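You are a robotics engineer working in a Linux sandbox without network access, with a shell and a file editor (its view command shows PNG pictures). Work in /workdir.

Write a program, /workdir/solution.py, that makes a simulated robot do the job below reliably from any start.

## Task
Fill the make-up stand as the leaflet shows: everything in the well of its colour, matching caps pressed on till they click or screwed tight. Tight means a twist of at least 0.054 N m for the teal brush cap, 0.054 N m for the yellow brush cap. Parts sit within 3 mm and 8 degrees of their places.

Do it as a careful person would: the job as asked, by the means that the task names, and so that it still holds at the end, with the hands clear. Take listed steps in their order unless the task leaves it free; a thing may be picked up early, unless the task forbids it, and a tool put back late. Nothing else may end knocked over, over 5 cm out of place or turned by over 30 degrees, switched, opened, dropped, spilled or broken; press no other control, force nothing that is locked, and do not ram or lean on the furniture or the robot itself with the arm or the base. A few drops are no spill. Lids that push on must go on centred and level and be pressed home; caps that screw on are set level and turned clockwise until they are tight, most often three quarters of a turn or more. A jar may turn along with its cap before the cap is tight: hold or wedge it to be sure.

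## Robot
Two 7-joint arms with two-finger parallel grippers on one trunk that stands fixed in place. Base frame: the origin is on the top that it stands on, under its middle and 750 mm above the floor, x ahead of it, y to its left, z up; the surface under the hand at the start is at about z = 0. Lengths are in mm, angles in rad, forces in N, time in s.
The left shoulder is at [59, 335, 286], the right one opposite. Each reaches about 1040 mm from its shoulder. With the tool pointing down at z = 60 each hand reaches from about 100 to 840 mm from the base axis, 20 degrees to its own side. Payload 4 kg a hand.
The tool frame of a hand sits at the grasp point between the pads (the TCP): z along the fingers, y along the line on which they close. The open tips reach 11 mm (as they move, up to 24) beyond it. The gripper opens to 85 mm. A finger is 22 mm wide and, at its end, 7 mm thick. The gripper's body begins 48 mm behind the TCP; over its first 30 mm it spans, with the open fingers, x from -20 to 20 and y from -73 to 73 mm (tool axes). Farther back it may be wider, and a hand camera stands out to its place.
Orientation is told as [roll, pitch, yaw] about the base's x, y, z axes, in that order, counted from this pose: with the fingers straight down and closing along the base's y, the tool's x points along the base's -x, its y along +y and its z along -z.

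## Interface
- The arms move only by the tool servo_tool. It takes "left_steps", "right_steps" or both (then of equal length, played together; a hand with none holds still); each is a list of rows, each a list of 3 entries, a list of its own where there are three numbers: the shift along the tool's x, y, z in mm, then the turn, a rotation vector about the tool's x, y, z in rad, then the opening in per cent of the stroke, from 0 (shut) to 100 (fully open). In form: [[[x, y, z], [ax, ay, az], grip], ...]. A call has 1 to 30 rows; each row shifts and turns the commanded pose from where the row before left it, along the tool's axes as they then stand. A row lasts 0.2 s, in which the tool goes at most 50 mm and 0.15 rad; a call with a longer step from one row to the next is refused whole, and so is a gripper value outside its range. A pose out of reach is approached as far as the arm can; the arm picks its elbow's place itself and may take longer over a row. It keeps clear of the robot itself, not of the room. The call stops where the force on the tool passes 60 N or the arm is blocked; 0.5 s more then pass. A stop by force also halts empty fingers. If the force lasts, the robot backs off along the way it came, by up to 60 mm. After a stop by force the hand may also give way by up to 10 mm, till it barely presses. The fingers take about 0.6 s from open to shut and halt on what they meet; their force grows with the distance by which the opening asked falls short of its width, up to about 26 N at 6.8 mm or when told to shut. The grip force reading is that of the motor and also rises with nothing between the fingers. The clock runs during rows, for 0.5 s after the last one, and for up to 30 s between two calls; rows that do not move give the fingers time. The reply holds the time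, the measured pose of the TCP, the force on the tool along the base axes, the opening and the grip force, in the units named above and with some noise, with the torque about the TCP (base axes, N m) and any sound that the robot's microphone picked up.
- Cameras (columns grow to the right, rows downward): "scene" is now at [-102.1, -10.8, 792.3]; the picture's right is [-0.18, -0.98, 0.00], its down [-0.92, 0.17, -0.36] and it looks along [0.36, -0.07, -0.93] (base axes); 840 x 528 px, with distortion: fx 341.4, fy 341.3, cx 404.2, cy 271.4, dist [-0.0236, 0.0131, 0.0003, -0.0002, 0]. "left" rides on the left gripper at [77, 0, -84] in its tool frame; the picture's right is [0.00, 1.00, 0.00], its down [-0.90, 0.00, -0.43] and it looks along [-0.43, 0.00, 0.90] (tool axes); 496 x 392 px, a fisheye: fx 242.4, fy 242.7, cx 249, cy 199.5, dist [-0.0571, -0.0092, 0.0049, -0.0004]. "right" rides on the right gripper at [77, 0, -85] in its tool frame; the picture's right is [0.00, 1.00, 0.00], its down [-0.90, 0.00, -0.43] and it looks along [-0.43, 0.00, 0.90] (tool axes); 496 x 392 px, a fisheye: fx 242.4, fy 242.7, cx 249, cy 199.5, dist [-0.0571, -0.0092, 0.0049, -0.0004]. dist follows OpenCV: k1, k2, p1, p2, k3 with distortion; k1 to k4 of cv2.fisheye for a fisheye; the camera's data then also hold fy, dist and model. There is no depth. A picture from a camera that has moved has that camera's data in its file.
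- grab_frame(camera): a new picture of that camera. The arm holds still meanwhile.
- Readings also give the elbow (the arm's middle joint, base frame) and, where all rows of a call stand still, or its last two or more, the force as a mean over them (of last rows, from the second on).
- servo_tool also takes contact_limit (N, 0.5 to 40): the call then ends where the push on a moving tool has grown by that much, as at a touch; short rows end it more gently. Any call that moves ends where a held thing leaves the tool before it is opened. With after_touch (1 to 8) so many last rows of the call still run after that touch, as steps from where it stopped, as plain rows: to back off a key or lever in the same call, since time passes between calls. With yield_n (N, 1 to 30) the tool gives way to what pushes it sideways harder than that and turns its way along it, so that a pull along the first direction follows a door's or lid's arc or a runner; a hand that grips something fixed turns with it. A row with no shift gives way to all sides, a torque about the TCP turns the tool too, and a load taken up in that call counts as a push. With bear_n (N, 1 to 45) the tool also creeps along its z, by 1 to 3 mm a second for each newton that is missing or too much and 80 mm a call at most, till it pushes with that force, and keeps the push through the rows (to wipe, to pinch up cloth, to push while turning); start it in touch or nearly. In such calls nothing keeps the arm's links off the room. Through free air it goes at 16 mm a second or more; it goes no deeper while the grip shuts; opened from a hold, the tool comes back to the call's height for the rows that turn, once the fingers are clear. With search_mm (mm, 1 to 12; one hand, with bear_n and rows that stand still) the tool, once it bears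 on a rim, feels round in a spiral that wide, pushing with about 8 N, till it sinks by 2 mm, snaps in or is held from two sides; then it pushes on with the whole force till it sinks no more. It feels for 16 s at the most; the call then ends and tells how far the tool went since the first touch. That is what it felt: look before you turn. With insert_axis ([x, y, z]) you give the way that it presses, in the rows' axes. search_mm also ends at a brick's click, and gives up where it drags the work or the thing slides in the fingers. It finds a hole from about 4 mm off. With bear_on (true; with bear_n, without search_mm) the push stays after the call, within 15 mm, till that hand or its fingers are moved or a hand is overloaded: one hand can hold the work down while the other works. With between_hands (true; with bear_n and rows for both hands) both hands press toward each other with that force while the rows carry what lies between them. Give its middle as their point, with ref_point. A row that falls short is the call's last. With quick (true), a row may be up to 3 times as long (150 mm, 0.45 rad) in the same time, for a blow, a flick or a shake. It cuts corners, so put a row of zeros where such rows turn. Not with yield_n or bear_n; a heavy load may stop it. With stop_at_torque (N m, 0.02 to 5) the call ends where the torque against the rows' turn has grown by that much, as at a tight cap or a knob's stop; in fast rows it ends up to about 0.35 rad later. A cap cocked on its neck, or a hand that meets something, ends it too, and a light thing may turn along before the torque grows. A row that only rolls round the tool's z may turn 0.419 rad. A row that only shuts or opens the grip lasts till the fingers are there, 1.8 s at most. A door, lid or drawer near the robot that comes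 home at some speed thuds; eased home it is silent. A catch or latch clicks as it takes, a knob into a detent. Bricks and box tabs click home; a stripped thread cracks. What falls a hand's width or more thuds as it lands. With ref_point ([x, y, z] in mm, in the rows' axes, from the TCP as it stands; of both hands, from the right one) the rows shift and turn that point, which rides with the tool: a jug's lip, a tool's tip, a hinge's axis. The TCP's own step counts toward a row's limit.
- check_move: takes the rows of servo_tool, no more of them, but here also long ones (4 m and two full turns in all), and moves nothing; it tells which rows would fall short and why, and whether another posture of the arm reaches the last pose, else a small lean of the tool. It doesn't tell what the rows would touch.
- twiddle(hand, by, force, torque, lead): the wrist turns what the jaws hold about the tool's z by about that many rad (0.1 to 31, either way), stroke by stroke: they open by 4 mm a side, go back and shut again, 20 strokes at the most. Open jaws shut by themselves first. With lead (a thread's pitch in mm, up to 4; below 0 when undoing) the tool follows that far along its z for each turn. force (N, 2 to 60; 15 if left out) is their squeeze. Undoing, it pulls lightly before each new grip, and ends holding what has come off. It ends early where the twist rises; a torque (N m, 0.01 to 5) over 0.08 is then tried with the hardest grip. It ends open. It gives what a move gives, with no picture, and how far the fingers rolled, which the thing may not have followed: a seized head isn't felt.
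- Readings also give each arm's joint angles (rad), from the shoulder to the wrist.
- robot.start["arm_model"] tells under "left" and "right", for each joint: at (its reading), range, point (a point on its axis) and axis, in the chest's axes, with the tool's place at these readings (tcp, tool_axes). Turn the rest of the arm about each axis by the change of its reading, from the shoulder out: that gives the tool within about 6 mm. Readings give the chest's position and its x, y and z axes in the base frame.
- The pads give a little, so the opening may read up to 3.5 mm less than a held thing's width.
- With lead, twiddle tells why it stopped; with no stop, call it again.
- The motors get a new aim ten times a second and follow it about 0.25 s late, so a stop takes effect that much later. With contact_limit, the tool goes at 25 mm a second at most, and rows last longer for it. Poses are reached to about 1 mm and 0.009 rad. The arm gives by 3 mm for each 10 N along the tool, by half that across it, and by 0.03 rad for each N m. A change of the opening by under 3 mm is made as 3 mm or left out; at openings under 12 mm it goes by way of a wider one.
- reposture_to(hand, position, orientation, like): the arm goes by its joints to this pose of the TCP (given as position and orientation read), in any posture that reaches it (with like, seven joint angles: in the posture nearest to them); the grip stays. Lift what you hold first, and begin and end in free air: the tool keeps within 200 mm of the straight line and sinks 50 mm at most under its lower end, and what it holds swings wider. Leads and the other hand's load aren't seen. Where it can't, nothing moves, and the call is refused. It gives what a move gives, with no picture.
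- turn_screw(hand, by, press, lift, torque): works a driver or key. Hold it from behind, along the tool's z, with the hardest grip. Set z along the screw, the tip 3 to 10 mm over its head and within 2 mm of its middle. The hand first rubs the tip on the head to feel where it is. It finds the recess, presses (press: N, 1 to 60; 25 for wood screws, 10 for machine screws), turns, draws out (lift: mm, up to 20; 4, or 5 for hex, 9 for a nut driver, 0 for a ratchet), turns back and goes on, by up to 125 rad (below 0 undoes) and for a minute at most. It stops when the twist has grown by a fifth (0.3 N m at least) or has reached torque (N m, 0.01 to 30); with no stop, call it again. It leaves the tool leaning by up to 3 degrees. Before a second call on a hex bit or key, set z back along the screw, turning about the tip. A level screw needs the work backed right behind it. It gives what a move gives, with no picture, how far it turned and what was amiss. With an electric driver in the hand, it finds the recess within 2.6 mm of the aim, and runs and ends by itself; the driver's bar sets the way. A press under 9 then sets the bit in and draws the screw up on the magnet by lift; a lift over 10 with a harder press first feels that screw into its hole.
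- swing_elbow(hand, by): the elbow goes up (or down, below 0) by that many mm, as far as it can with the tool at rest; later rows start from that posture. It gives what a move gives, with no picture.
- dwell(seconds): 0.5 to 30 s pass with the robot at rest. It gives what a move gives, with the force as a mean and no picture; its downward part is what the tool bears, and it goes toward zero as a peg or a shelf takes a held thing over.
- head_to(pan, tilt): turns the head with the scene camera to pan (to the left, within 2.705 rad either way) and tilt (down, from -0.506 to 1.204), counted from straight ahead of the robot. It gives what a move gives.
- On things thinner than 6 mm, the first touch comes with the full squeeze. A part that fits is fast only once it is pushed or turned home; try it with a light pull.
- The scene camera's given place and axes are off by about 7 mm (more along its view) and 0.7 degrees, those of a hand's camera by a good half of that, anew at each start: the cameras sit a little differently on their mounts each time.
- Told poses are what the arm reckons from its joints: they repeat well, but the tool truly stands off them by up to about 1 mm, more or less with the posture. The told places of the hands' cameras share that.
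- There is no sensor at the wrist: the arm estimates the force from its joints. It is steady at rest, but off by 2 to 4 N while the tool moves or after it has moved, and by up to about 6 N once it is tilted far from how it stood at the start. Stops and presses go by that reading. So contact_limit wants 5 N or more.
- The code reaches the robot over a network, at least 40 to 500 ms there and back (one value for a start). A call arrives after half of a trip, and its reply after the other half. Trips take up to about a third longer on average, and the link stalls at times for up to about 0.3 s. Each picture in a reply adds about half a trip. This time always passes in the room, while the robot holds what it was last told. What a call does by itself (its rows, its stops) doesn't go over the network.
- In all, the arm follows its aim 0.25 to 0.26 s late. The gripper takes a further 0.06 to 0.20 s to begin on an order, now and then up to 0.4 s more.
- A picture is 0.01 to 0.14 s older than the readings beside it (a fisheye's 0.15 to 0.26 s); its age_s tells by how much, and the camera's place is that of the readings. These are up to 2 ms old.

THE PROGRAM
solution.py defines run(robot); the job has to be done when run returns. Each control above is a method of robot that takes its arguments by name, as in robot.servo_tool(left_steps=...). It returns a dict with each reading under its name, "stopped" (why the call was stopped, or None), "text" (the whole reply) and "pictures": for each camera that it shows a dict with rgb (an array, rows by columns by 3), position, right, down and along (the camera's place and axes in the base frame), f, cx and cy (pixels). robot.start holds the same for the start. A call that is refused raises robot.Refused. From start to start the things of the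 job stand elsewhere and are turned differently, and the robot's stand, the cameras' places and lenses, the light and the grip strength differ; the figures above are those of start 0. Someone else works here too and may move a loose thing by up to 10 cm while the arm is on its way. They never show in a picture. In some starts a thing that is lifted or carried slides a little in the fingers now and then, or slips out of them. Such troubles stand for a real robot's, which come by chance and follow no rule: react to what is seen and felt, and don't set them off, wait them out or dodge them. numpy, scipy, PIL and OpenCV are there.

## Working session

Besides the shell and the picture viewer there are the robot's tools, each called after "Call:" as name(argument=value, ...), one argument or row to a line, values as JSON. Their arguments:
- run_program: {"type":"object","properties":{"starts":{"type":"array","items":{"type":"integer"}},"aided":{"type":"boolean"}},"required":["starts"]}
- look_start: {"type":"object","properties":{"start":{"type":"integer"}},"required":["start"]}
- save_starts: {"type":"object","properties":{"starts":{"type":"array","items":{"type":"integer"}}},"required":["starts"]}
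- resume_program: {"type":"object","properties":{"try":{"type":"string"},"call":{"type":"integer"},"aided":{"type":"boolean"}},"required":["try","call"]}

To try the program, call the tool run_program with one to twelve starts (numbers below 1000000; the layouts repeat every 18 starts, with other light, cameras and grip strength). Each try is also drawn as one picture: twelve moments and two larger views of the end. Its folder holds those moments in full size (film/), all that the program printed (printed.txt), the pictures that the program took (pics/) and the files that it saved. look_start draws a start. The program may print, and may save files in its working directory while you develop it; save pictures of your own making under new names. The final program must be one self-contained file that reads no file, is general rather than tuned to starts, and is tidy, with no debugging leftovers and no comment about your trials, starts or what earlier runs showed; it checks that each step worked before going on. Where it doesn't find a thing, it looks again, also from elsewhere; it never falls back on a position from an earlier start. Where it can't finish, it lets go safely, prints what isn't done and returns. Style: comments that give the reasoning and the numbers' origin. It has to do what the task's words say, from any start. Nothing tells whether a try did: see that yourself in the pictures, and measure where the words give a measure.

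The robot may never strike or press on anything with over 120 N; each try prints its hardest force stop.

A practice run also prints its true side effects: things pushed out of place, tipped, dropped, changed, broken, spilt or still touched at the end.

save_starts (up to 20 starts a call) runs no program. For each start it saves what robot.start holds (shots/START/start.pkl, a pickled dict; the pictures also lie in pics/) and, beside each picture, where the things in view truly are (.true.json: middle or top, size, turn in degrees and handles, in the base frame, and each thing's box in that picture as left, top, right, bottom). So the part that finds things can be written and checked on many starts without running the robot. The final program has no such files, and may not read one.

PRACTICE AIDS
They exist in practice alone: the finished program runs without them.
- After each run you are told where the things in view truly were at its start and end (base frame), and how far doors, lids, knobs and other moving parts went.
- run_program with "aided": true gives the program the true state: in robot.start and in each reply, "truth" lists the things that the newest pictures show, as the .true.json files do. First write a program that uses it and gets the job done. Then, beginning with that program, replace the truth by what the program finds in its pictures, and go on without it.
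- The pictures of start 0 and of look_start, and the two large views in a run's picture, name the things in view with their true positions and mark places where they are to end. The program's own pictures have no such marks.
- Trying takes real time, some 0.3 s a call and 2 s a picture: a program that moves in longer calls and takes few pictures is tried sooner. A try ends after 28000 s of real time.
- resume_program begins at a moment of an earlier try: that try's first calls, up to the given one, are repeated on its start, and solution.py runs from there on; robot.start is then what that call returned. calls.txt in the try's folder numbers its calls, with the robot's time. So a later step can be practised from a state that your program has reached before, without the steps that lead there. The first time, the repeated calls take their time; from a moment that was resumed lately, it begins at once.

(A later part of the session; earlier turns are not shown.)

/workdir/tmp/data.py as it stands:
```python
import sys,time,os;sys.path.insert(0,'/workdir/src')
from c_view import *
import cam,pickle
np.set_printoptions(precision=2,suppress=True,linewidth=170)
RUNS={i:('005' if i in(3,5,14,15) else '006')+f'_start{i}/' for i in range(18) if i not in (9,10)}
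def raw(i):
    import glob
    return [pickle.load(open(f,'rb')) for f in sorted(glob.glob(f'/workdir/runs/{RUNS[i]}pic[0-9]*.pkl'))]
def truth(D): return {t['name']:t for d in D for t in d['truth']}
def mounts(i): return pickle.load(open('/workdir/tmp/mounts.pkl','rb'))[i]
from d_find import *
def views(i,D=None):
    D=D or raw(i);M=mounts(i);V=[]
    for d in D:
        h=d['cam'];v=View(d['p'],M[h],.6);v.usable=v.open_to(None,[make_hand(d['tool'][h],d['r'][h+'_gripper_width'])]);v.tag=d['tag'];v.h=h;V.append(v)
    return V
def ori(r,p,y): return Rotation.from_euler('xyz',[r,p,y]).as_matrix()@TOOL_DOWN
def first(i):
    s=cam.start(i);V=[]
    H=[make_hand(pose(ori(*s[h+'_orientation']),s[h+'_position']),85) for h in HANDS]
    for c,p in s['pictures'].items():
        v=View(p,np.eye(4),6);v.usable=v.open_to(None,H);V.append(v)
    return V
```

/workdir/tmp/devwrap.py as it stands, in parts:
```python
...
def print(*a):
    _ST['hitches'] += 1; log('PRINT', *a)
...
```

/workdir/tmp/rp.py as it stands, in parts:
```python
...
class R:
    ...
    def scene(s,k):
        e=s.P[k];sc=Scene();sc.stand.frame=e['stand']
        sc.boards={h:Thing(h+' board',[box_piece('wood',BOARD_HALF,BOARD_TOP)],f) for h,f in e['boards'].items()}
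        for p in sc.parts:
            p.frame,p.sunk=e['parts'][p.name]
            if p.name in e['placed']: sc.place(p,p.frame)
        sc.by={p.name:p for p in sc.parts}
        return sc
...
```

```bash
cd /workdir; cat tmp/s.sh; for s in 7 9 5 15 6 4; do echo "== $s"; grep "PRINT\|REFUSED\|SLID\|CPU" runs/020_start$s/log.txt | cut -c1-130 | awk '{k=$0; sub(/^ *[0-9.]+ /,"",k); if(k!=p)print; p=k}'; done
```

```text
#!/bin/bash
# s.sh RUN : summary of hitches
for d in /workdir/runs/$1_start*; do echo "== ${d##*/}"; grep -h "PRINT\|CRASH\|CAPPED\|REFUSED\|PECK\|SLID\|leant\|out of reach\|CPU\|Error\|stand moved\|thud\|crack" $d/log.txt | cut -c1-${2:-150}; done
== 7
  530.4 PRINT red lipstick: the left arm stopped: stopped in row 12 (left hand): the held thing left the tool; the commanded pose 
  532.6 PRINT lipstick: the red lipstick is out of the hand
  624.0 inhand pink lipstick SLID [ 3.7  0.  26.2] 8deg true [-3.   0.6 37.7]
  624.0 PRINT pink lipstick: the pink lipstick has slid far in the grip
  628.0 inhand pink lipstick SLID [ 3.7  0.  25.7] 8deg true [-2.8  0.4 37.9]
  756.1 PRINT lipstick: no hand gets at the red lipstick
  846.8 REFUSED reposture_to it found no way there; nothing moved right [[0.888, -0.504, 0.459, 2.251, 0.223, 1.356, -1.829], [-0.
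  869.6 PRINT purple lipstick cap: the purple lipstick may have been moved
  903.9 inhand purple lipstick cap SLID [-3.6  0.   1.8] 0deg true [-0.7  0.1 -2.9]
  907.6 inhand purple lipstick cap SLID [-3.6  0.   1.8] 0deg true [-1.   0.1 -2.5]
  911.9 inhand purple lipstick cap SLID [-3.6  0.   1.8] 0deg true [-1.4  0.4 -2.7]
  959.6 PRINT purple lipstick cap: the purple lipstick cap doesn't go in
  971.4 inhand purple lipstick cap SLID [-3.1  0.   1.6] 0deg true [-0.5  0.5 -1.9]
  975.3 inhand purple lipstick cap SLID [-3.6  0.   1.8] 0deg true [-0.8 -0.2 -2.5]
  979.1 inhand purple lipstick cap SLID [-5.8  0.   3. ] 0deg true [-1.9 -0.5 -2.9]
  982.9 inhand purple lipstick cap SLID [-4.5  0.   2.3] 0deg true [-0.6  0.9 -3.1]
  995.6 inhand purple lipstick cap SLID [-3.6  0.   1.8] 0deg true [-0.5 -0.1 -1.9]
 1018.4 PRINT lipstick cap: the purple lipstick cap points the other way
 1127.9 PRINT pink lipstick cap: the hand can't put the pink lipstick cap there as it holds it
 1290.3 PRINT lipstick: no hand gets at the red lipstick
 1371.7 PRINT Not done: red lipstick, red lipstick cap
 1371.7 CPU 144
== 9
  120.1 PRINT nail polish: the teal nail polish points the other way
  137.5 PRINT nail polish: the yellow nail polish may have been moved
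  415.7 PRINT nail polish: the teal nail polish points the other way
  474.8 PRINT brush cap: the right arm has no free way to [ 171. -262.  173.]
  474.8 PRINT brush cap: the right arm has no free way to [ 172. -257.  173.]
  771.5 REFUSED reposture_to it found no way there; nothing moved right [[0.492, -0.482, 0.539, 2.231, 0.246, 1.337, -1.82], [-0.3
  784.6 inhand yellow brush cap SLID [0.4 0.  6.5] 0deg true [1.3 0.1 5.7]
  790.0 inhand yellow brush cap SLID [-0.2  0.   7.5] 0deg true [1.1 0.5 5.7]
  796.5 inhand yellow brush cap SLID [1.  0.  5.9] 0deg true [1.1 0.6 5.1]
  947.7 REFUSED reposture_to it found no way there; nothing moved left [[-0.951, -0.066, -1.62, 2.009, -0.052, 0.958, 0.468], [0.8
 1022.9 inhand red lipstick SLID [-1.6  0.   7.8] 8deg true [ 0.4 -0.1  2.1]
 1022.9 PRINT red lipstick: the red lipstick has slid far in the grip
 1220.0 REFUSED reposture_to it found no way there; nothing moved left [[1.136, -0.829, 0.12, 1.85, 0.061, 1.011, 1.677], [0.979, 
 1225.9 REFUSED reposture_to it found no way there; nothing moved left [[1.925, -0.579, -0.7, 1.714, 1.175, 1.559, 0.148], [0.979,
 1231.8 REFUSED reposture_to it found no way there; nothing moved left [[0.922, -0.798, -1.36, 1.578, 0.979, 1.026, -0.194], [0.97
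 1259.9 PRINT orange lipstick cap: the hand can't put the orange lipstick cap there as it holds it
 1544.5 PRINT purple lipstick cap: the purple lipstick may have been moved
 1642.9 PRINT orange lipstick cap: the hand can't put the orange lipstick cap there as it holds it
 1750.0 REFUSED reposture_to it found no way there; nothing moved left [[-0.796, -1.183, -1.58, 1.592, -0.592, 1.389, -1.333], [0.
 1761.5 REFUSED reposture_to it found no way there; nothing moved left [[-0.74, -1.138, -1.569, 1.518, -0.328, 1.274, 0.175], [0.0
 1799.0 PRINT blusher brush: the left arm has no free way to [390.  39. 174.]
 1799.0 PRINT blusher brush: the left arm has no free way to [390.  35. 170.]
 1799.0 PRINT blusher brush: the left arm has no free way to [390.  76. 176.]
 1799.0 PRINT blusher brush: the left arm has no free way to [390.  39. 174.]
 1799.0 PRINT blusher brush: the left arm has no free way to [390.  35. 170.]
 1799.0 PRINT blusher brush: the left arm has no free way to [390. 101. 174.]
 1799.0 PRINT blusher brush: the left arm has no free way to [390.  78. 175.]
 1799.0 PRINT blusher brush: the left arm has no free way to [390. 101. 174.]
 1799.0 PRINT Stopped: the left hand can't get over [266.   2.]
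 1799.0 PRINT Not done: blue blusher brush
 1799.0 CPU 637
== 5
   91.5 PRINT nail polish: the left arm can't make way
   91.5 PRINT nail polish: the left arm has no free way to [303. 315. 175.]
  162.0 PRINT nail polish: the left arm can't make way
  418.7 PRINT lipstick: the left arm can't make way
  471.9 CPU 295
== 15
   72.9 PRINT nail polish: the left arm can't make way
  436.5 PRINT pink lipstick: the stand may have been moved
  838.5 PRINT nail polish: the left arm can't make way
  838.5 CPU 302
== 6
  113.0 PRINT nail polish: the teal nail polish may have been moved
  377.4 PRINT brush cap: the teal brush cap points the other way
  785.9 REFUSED reposture_to it found no way there; nothing moved left [[-1.461, -0.258, -1.611, 1.747, -0.204, 1.203, 0.689], [0.
  916.4 PRINT lipstick cap: the red lipstick cap is not quite where it seemed
  924.5 PRINT lipstick cap: the red lipstick cap points the other way
 1130.1 inhand red lipstick cap SLID [0.3 0.  1. ] 4deg true [ 0.3 -0.3 -1. ]
 1209.4 PRINT The stand is filled.
 1209.4 CPU 137
== 4
  156.0 PRINT nail polish: the right arm has no free way to [ 99.  89. 169.]
  156.0 PRINT nail polish: the right arm has no free way to [104.  86. 171.]
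  156.0 PRINT nail polish: the right arm has no free way to [ 99.  89. 169.]
  163.2 PRINT nail polish: the yellow nail polish may have been moved
  250.9 PRINT nail polish: the right arm has no free way to [104.  86. 171.]
  891.2 PRINT red lipstick: the hand can't put the red lipstick there as it holds it
 1277.0 REFUSED reposture_to it found no way there; nothing moved left [[-1.923, -0.4, -2.321, 1.951, -0.358, 0.939, -0.222], [-1.
 1280.0 REFUSED reposture_to it found no way there; nothing moved left [[-1.585, -0.23, -2.162, 1.911, -0.199, 0.955, 0.168], [-1.
 1531.2 PRINT lipstick cap: the pink lipstick cap is not quite where it seemed
 1681.7 inhand purple lipstick cap SLID [-3.3  0.   6.2] 0deg true [0.6 0.5 1.2]
 1687.7 inhand purple lipstick cap SLID [-3.5  0.   6.6] 0deg true [ 1.2 -0.1  1.4]
 1735.5 PRINT purple lipstick cap: the purple lipstick cap doesn't go in
 1751.0 inhand purple lipstick cap SLID [-1.1  0.   3.8] 4deg true [ 0.3 -0.8  1. ]
 1755.3 inhand purple lipstick cap SLID [-0.4  0.   5.5] 0deg true [-0.  -0.1  1.6]
 1778.2 inhand purple lipstick cap SLID [-1.9  0.   6.7] 0deg true [ 0.1 -0.4  0.7]
 2000.1 PRINT The stand is filled.
 2000.1 CPU 269
```

```bash
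cd /workdir; L(){ awk -v a=$2 -v b=$3 '$1>=a && $1<=b' runs/020_start$1/log.txt | grep -v "pic [0-9]\|FOUND.*tilt 0/0" | cut -c1-${4:-170} | awk '!s[$0]++'; }; L 5 60 100 | tail -22; echo; L 9 1735 1800 260 | head -30
```

```text
   63.5 #19 l look_round.travel.move 4 [235.6  62.  179.8] F [-0.1  0.3 -0.3] w 0.0 q [ 1.   0.2  0.   2.1 -0.   0.8  1.7]
   68.1 #21 l calibrate.look_round.move 18 [235.2  62.1 180.1] F [ 1.2  0.7 -0.8] w 0.0
   72.6 #23 l calibrate.look_round.move 18 [235.5  61.8 180.2] F [1.  0.6 0. ] w 0.0
   72.6 MOUNT [ 1.7  0.9 -7.2] 0.09
   78.8 #25 l survey.look_round.travel.reposture 0 [260.6 286.9 219.7] F [-0.2 -0.2 -0.3] w 0.0 q [ 0.2 -0.1  0.   2.3  0.   1.  -2. ] miss 0.01
   80.4 #26 l look_round.travel.move 4 [260.1 288.2 219.9] F [-0.2 -0.6 -0.4] w 0.0 q [ 0.2 -0.1  0.   2.3  0.   1.  -2. ]
   84.1 #28 l survey.look_round.move 14 [260.2 287.7 220.4] F [-0.9 -0.9 -0.7] w 0.0
   87.8 #30 l survey.look_round.move 14 [260.3 287.7 220.1] F [ 0.4  0.7 -0.4] w 0.0
   91.5 #32 l survey.look_round.move 14 [260.4 287.7 220. ] F [ 0.1  0.3 -0.8] w 0.0
   91.5 ROOM [390.  51.] [252. 477.] [260.7 289.5] [ 260.7 -210.9]
   91.5 FOUND yellow nail polish [301.3 428.4  14.2] z[0.29, 0.96, -0.0] err [ 1.3 -0.6  0.2] tilt 90/90
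   91.5 FOUND teal brush cap [  77.8 -204.9   10.3] z[1.0, -0.07, -0.03] err [ 0.8 -0.9  0.3] tilt 92/92
   91.5 FOUND yellow brush cap [ 248.3 -289.9   18.3] z[-0.89, -0.46, -0.03] err [ 1.3 -0.9  0.3] tilt 92/92
   91.5 FOUND purple lipstick [212.4 439.3   9.3] z[-0.05, 1.0, -0.0] err [0.4 0.3 0.3] tilt 90/90
   91.5 FOUND red lipstick cap [ 125.4 -153.1   10. ] z[-1.0, -0.02, -0.0] err [ 1.4 -1.1  0. ] tilt 90/90
   91.5 PLAN 8.2s yellow nail polish [301.3 428.4  14.2] z[0.29, 0.96, -0.0] right (114, 1) 0.1 40.0 -> [ 345. -234.   22.] z[0.0, 1.0, 0.0]
   91.5 PRINT nail polish: the left arm can't make way
   91.5 PLAN 9.3s yellow nail polish [301.3 428.4  14.2] z[0.29, 0.96, -0.0] right (114, 1) 0.1 40.0 -> [ 345. -234.   22.] z[0.0, 1.0, 0.0]
   91.5 PLAN 7.4s yellow nail polish [301.3 428.4  14.2] z[0.29, 0.96, -0.0] right (126, 0) 0.1 40.0 -> [ 333.  -185.2   22. ] z[0.5, -0.87, 0.0]
   91.5 PLAN 0.5s teal nail polish [303.4 315.2  33.1] z[-0.0, 0.0, 1.0] left (0, 1) 0.3 40.0 -> None
   91.5 PRINT nail polish: the left arm has no free way to [303. 315. 175.]
   91.5 PLAN 0.7s teal nail polish [303.4 315.2  33.1] z[-0.0, 0.0, 1.0] left (0, 0) 0.6 40.0 -> None

 1741.1 #484 l approach.lower.feel 26 [137.6 -83.3  60.3] F [-1.5 -1.6  2.5] w 31.9
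 1741.1 refit orange lipstick cap [ 0.2 -0.4  0. ] 0.1deg err [-0.4  0.4  0. ] tilt 90/90
 1741.1 ends orange lipstick cap 5.0 5.0
 1745.4 #486 l approach.lower.feel 12 [157.6 -72.7  28. ] F [-0.1 -1.1  3. ] w 31.9
 1746.9 #487 l g.take.grip 2 [157.5 -72.8  28. ] F [ 0.  -1.   2.9] w 20.0
 1746.9 LOSE orange lipstick cap
 1750.0 #488 l deliver.withdraw.move 11 [158.  -72.1 174.1] F [-0.1  0.8 -0.1] w 20.0
 1750.0 REFUSED reposture_to it found no way there; nothing moved left [[-0.796, -1.183, -1.58, 1.592, -0.592, 1.389, -1.333], [0.005, -0.18, 0.01, 2.11, 0.002, 1.21, 2.375]] [-0.79, -1.216, -1.614, 1.636, -0.467, 1.207, 0.256]
 1750.0 REFUSED reposture_to it found no way there; nothing moved left [[-0.796, -1.183, -1.58, 1.592, -0.592, 1.389, -1.333], [0.005, -0.18, 0.01, 2.11, 0.002, 1.21, 2.375]] [-0.792, -1.202, -1.6, 1.617, -0.52, 1.285, -0.425]
 1750.0 REFUSED reposture_to it found no way there; nothing moved left [[-0.796, -1.183, -1.58, 1.592, -0.592, 1.389, -1.333], [0.005, -0.18, 0.01, 2.11, 0.002, 1.21, 2.375]] [-0.738, -1.142, -1.565, 1.519, -0.331, 1.274, 0.176]
 1758.0 #489 l carry.travel.reposture.reposture 0 [174.8 -83.2 208.1] F [-0.5  0.4  0.8] w 20.0 q [-0.8 -1.2 -1.6  1.6 -0.5  1.3 -0.7] miss 0.01
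 1761.5 #490 l carry.travel.reposture.reposture 0 [ 192.4 -100.8  256.5] F [0.4 0.4 1.3] w 20.0 q [-0.7 -1.1 -1.6  1.5 -0.3  1.3  0.2] miss 0.0
 1761.5 REFUSED reposture_to it found no way there; nothing moved left [[-0.74, -1.138, -1.569, 1.518, -0.328, 1.274, 0.175], [0.005, -0.18, 0.01, 2.11, 0.002, 1.21, 2.375]] [-0.783, -1.249, -1.648, 1.68, -0.342, 1.025, 1.846]
 1765.2 #491 l carry.travel.reposture.reposture 0 [217.4 -95.2 227.4] F [-0.1 -0.3  3.1] w 20.0 q [-0.8 -1.2 -1.6  1.6 -0.3  1.2  0.9] miss 0.01
 1769.0 #492 l carry.travel.reposture.reposture 0 [247.3 -81.9 195. ] F [ 0.8 -1.3  2.1] w 20.0 q [-0.8 -1.2 -1.7  1.7 -0.3  1.   1.8] miss 0.04
 1771.0 #493 l carry.travel.move 4 [247.2 -82.  195. ] F [ 0.9 -1.3  2.2] w 20.0 q [-0.8 -1.2 -1.7  1.7 -0.3  1.   1.8]
 1771.0 inhand orange lipstick cap true [1.  0.4 0. ]
 1771.0 stand moved [-0.7  1.8] err [-1.1  0.9  0.1] tilt 0/0
 1771.0 refit orange lipstick [-0.3 -0.6  0. ] 0.0deg err [-2.4 -0.2 -0. ] tilt 0/0
 1775.5 #495 l insert.lower.feel 13 [246.4 -80.5 147. ] F [0.1 0.9 2.8] w 20.0
 1775.5 inhand orange lipstick cap true [ 1.  -0.  -0.2]
 1775.5 refit orange lipstick [-0.3 -0.1  0. ] 0.0deg err [-2.5 -0.4 -0. ] tilt 0/0
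 1779.5 #497 l deliver.insert.feel 14 [246.4 -81.3 115.3] F [ 0.1 -1.6  3.8] w 20.0 stopped in row 10 (left hand): TOUCH
 1781.8 #498 l deliver.insert.move 7 [245.9 -80.9 145.9] F [ 0.7 -0.2  0.1] w 20.0
 1781.8 inhand orange lipstick cap true [0.6 0.2 0.2]
 1781.8 refit orange lipstick [-0.3 -0.   0. ] 0.0deg err [-2.8 -0.4 -0. ] tilt 0/0
 1785.5 #500 l deliver.insert.feel 14 [245.6 -81.1 115.5] F [0.7 0.3 3.9] w 20.0 stopped in row 9 (left hand): TOUCH
 1785.5 PECK orange lipstick cap seat [245.8 -81.1  96.2]
 1787.4 #501 l peck.try_at.move 5 [246.6 -80.9 118.4] F [1.1 0.7 1.7] w 20.0
 1790.4 #502 l peck.try_at.feel 13 [247.3 -80.8  97.7] F [-0.8  1.9  2.9] w 20.0 stopped in row 10 (left hand): TOUCH
```

```bash
cd /workdir && ls runs/020_start7/film | head -20; python3 - <<'EOF'
import cv2,numpy as np,glob
a=cv2.imread(glob.glob('shots/5/pics/*scene.png')[0]);b=cv2.imread(glob.glob('shots/15/pics/*scene.png')[0])
f=cv2.imread('runs/020_start7/film.png');print(f.shape)
f=cv2.resize(f,(1680,int(f.shape[0]*1680/f.shape[1])))
cv2.imwrite('tmp/o.png',np.vstack([np.hstack([a,b]),f]))
EOF
```

```text
00_0s.png
01_40s.png
02_71s.png
03_150s.png
04_196s.png
05_254s.png
06_372s.png
07_531s.png
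08_669s.png
09_923s.png
10_1145s.png
11_1372s.png
(1000, 1280, 3)
```

View /workdir/tmp/o.png

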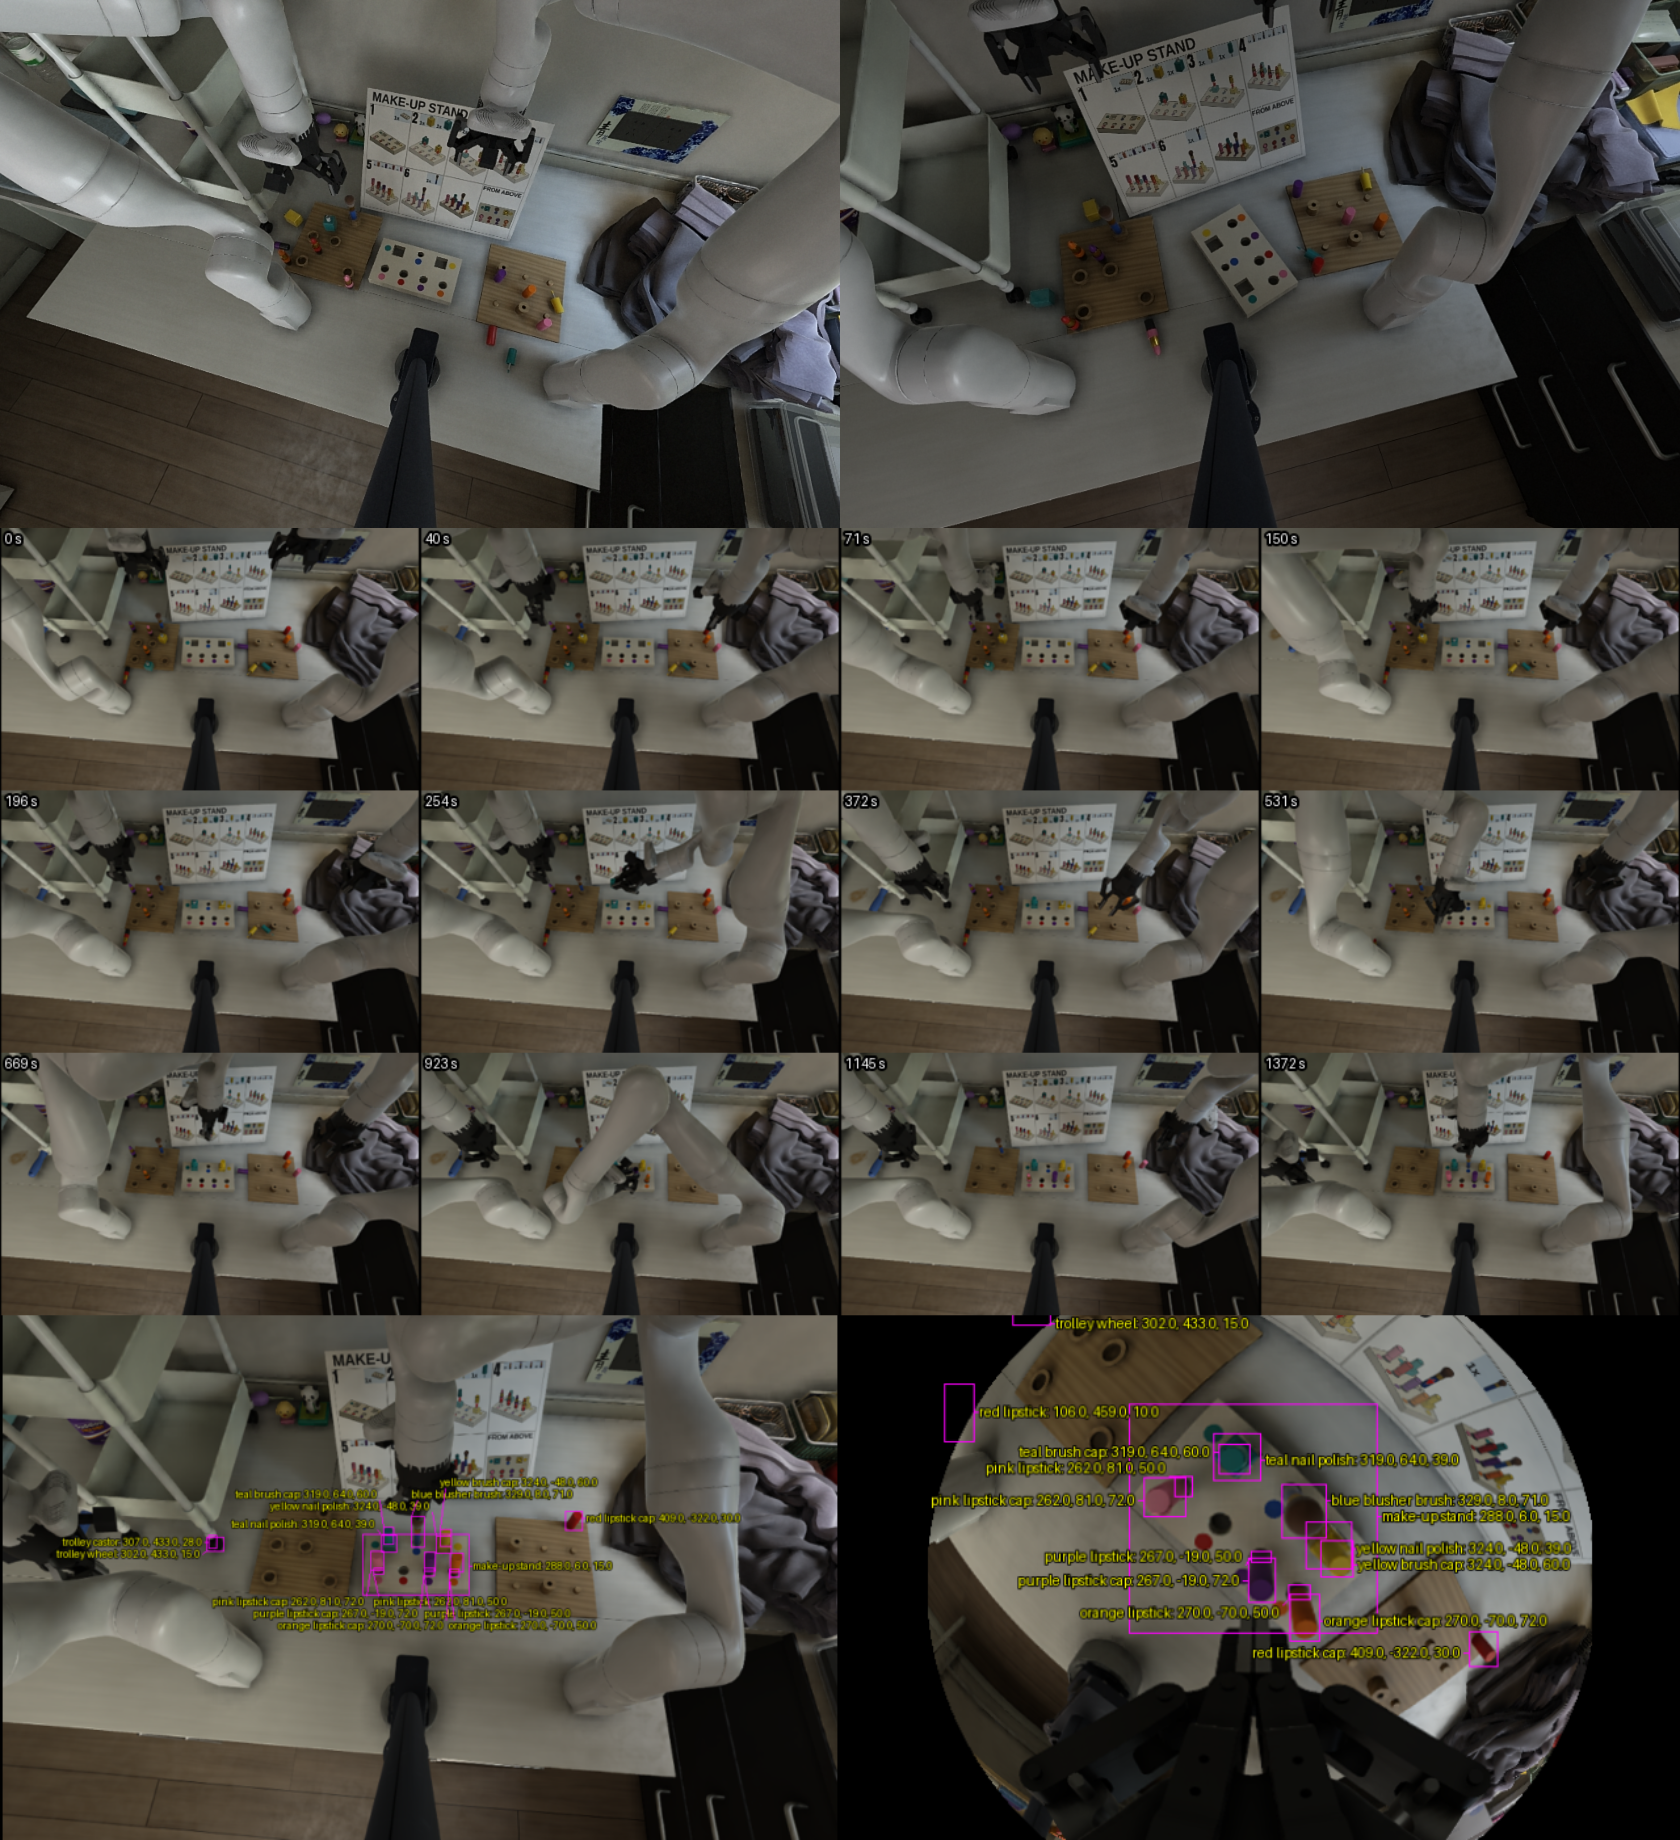

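```bash
cd /workdir/tmp && cat t17.py; ls found*.pkl | tr '\n' ' '; grep -n "def \|^import\|^from" t1[3-6].py | head -30; grep -h "miss" ../runs/020*/log.txt | awk '{print $NF}' | sort -n | awk '{a[NR]=$1} END{print NR,a[int(NR*.5)],a[int(NR*.75)],a[int(NR*.9)],a[int(NR*.97)],a[NR]}'
```

```text
from data import *
from g_plan import *
import multiprocessing as mp
cv2.setNumThreads(1)
def setup(i):
    s=cam.start(i);F=pickle.load(open(f'found{i}.pkl','rb'));sc=Scene();sc.stand.frame=F['stand']
    for h in HANDS: sc.boards[h]=Thing(h,[box_piece('wood',BOARD_HALF,BOARD_TOP)],flat_pose(*F['boards'][h][:2,3],0,yaw_of(F['boards'][h])))
    fn=f'room{i}.pkl'
    if not os.path.exists(fn):
        V=first(i);pickle.dump((find_leaflet(V),find_trolley(V,sc.boards['left']),find_cloth([v for v in views(i) if v.h=='right'],sc.boards['right'])),open(fn,'wb'))
    R=pickle.load(open(fn,'rb'));sc.furnish(*R[:2]);sc.cloth=R[2]
    for p in sc.parts: p.frame=F['parts'].get(p.name)
    rd=dict(s);arms=[Arm(None,rd,sc,h) for h in HANDS];arms[0].other,arms[1].other=arms[1],arms[0]
    return sc,arms,Planner(sc,arms)
def ab(p): return p.colour[:2]+'-'+''.join(w[0] for w in p.kind.split())
def one(i):
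    sc,arms,pl=setup(i);out=f'{i}:';T0=time.time()
    for kind in STEPS:
        todo=sorted([p for p in sc.parts if p.kind==kind and p.frame is not None],key=lambda p:ORDER*(p.frame[2,2]>.99))
        n=0
        while todo and n<12:
            n+=1
            t0=time.time();r=pl.next_move(todo);dt=time.time()-t0
            if not r: out+=f' FAIL {[ab(p) for p in todo]} {dt:.0f}s';break
            p,t=r
            if t.hold.grip.slant[0]>12 or dt>2: out+=f" {ab(p)}:{t.hold.arm.hand[0]}{t.hold.grip.slant[0]}"+(f"/c{t.hold.grip.cost:.1f}" if t.hold.grip.cost>1.5 else '')+(f"/{dt:.0f}s" if dt>2 else '')
            if t.spot is None:
                p.frame=sc.goal(p);sc.placed[p]=inverse(sc.stand.frame)@p.frame;todo.remove(p)
            else: p.frame=t.spot;out+=f'>({t.spot[0,3]:.0f},{t.spot[1,3]:.0f},{"up" if t.spot[2,2]>.9 else round(np.degrees(np.arctan2(t.spot[1,2],t.spot[0,2])))})'
    return out+f' -- {time.time()-T0:.0f}s'
ORDER=1
if __name__=='__main__':
    print({k:len(grips_of(k)) for k in STEPS},len(hand_points(20)))
    L=[int(a) for a in sys.argv[1:]] or list(RUNS)
    with mp.Pool(2) as P:
        for r in P.imap(one,L): print(r,flush=True)
found0.pkl found1.pkl found11.pkl found12.pkl found13.pkl found14.pkl found15.pkl found16.pkl found17.pkl found2.pkl found3.pkl found4.pkl found5.pkl found6.pkl found7.pkl found8.pkl t13.py:1:from data import *
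t13.py:3:def V(d):
t13.py:5:def res(p,f,v):
t14.py:1:from data import *
t14.py:2:from show import crop
t15.py:1:from data import *
t16.py:1:import json,glob
246 0.03 0.09 0.18 0.19 1.5
```

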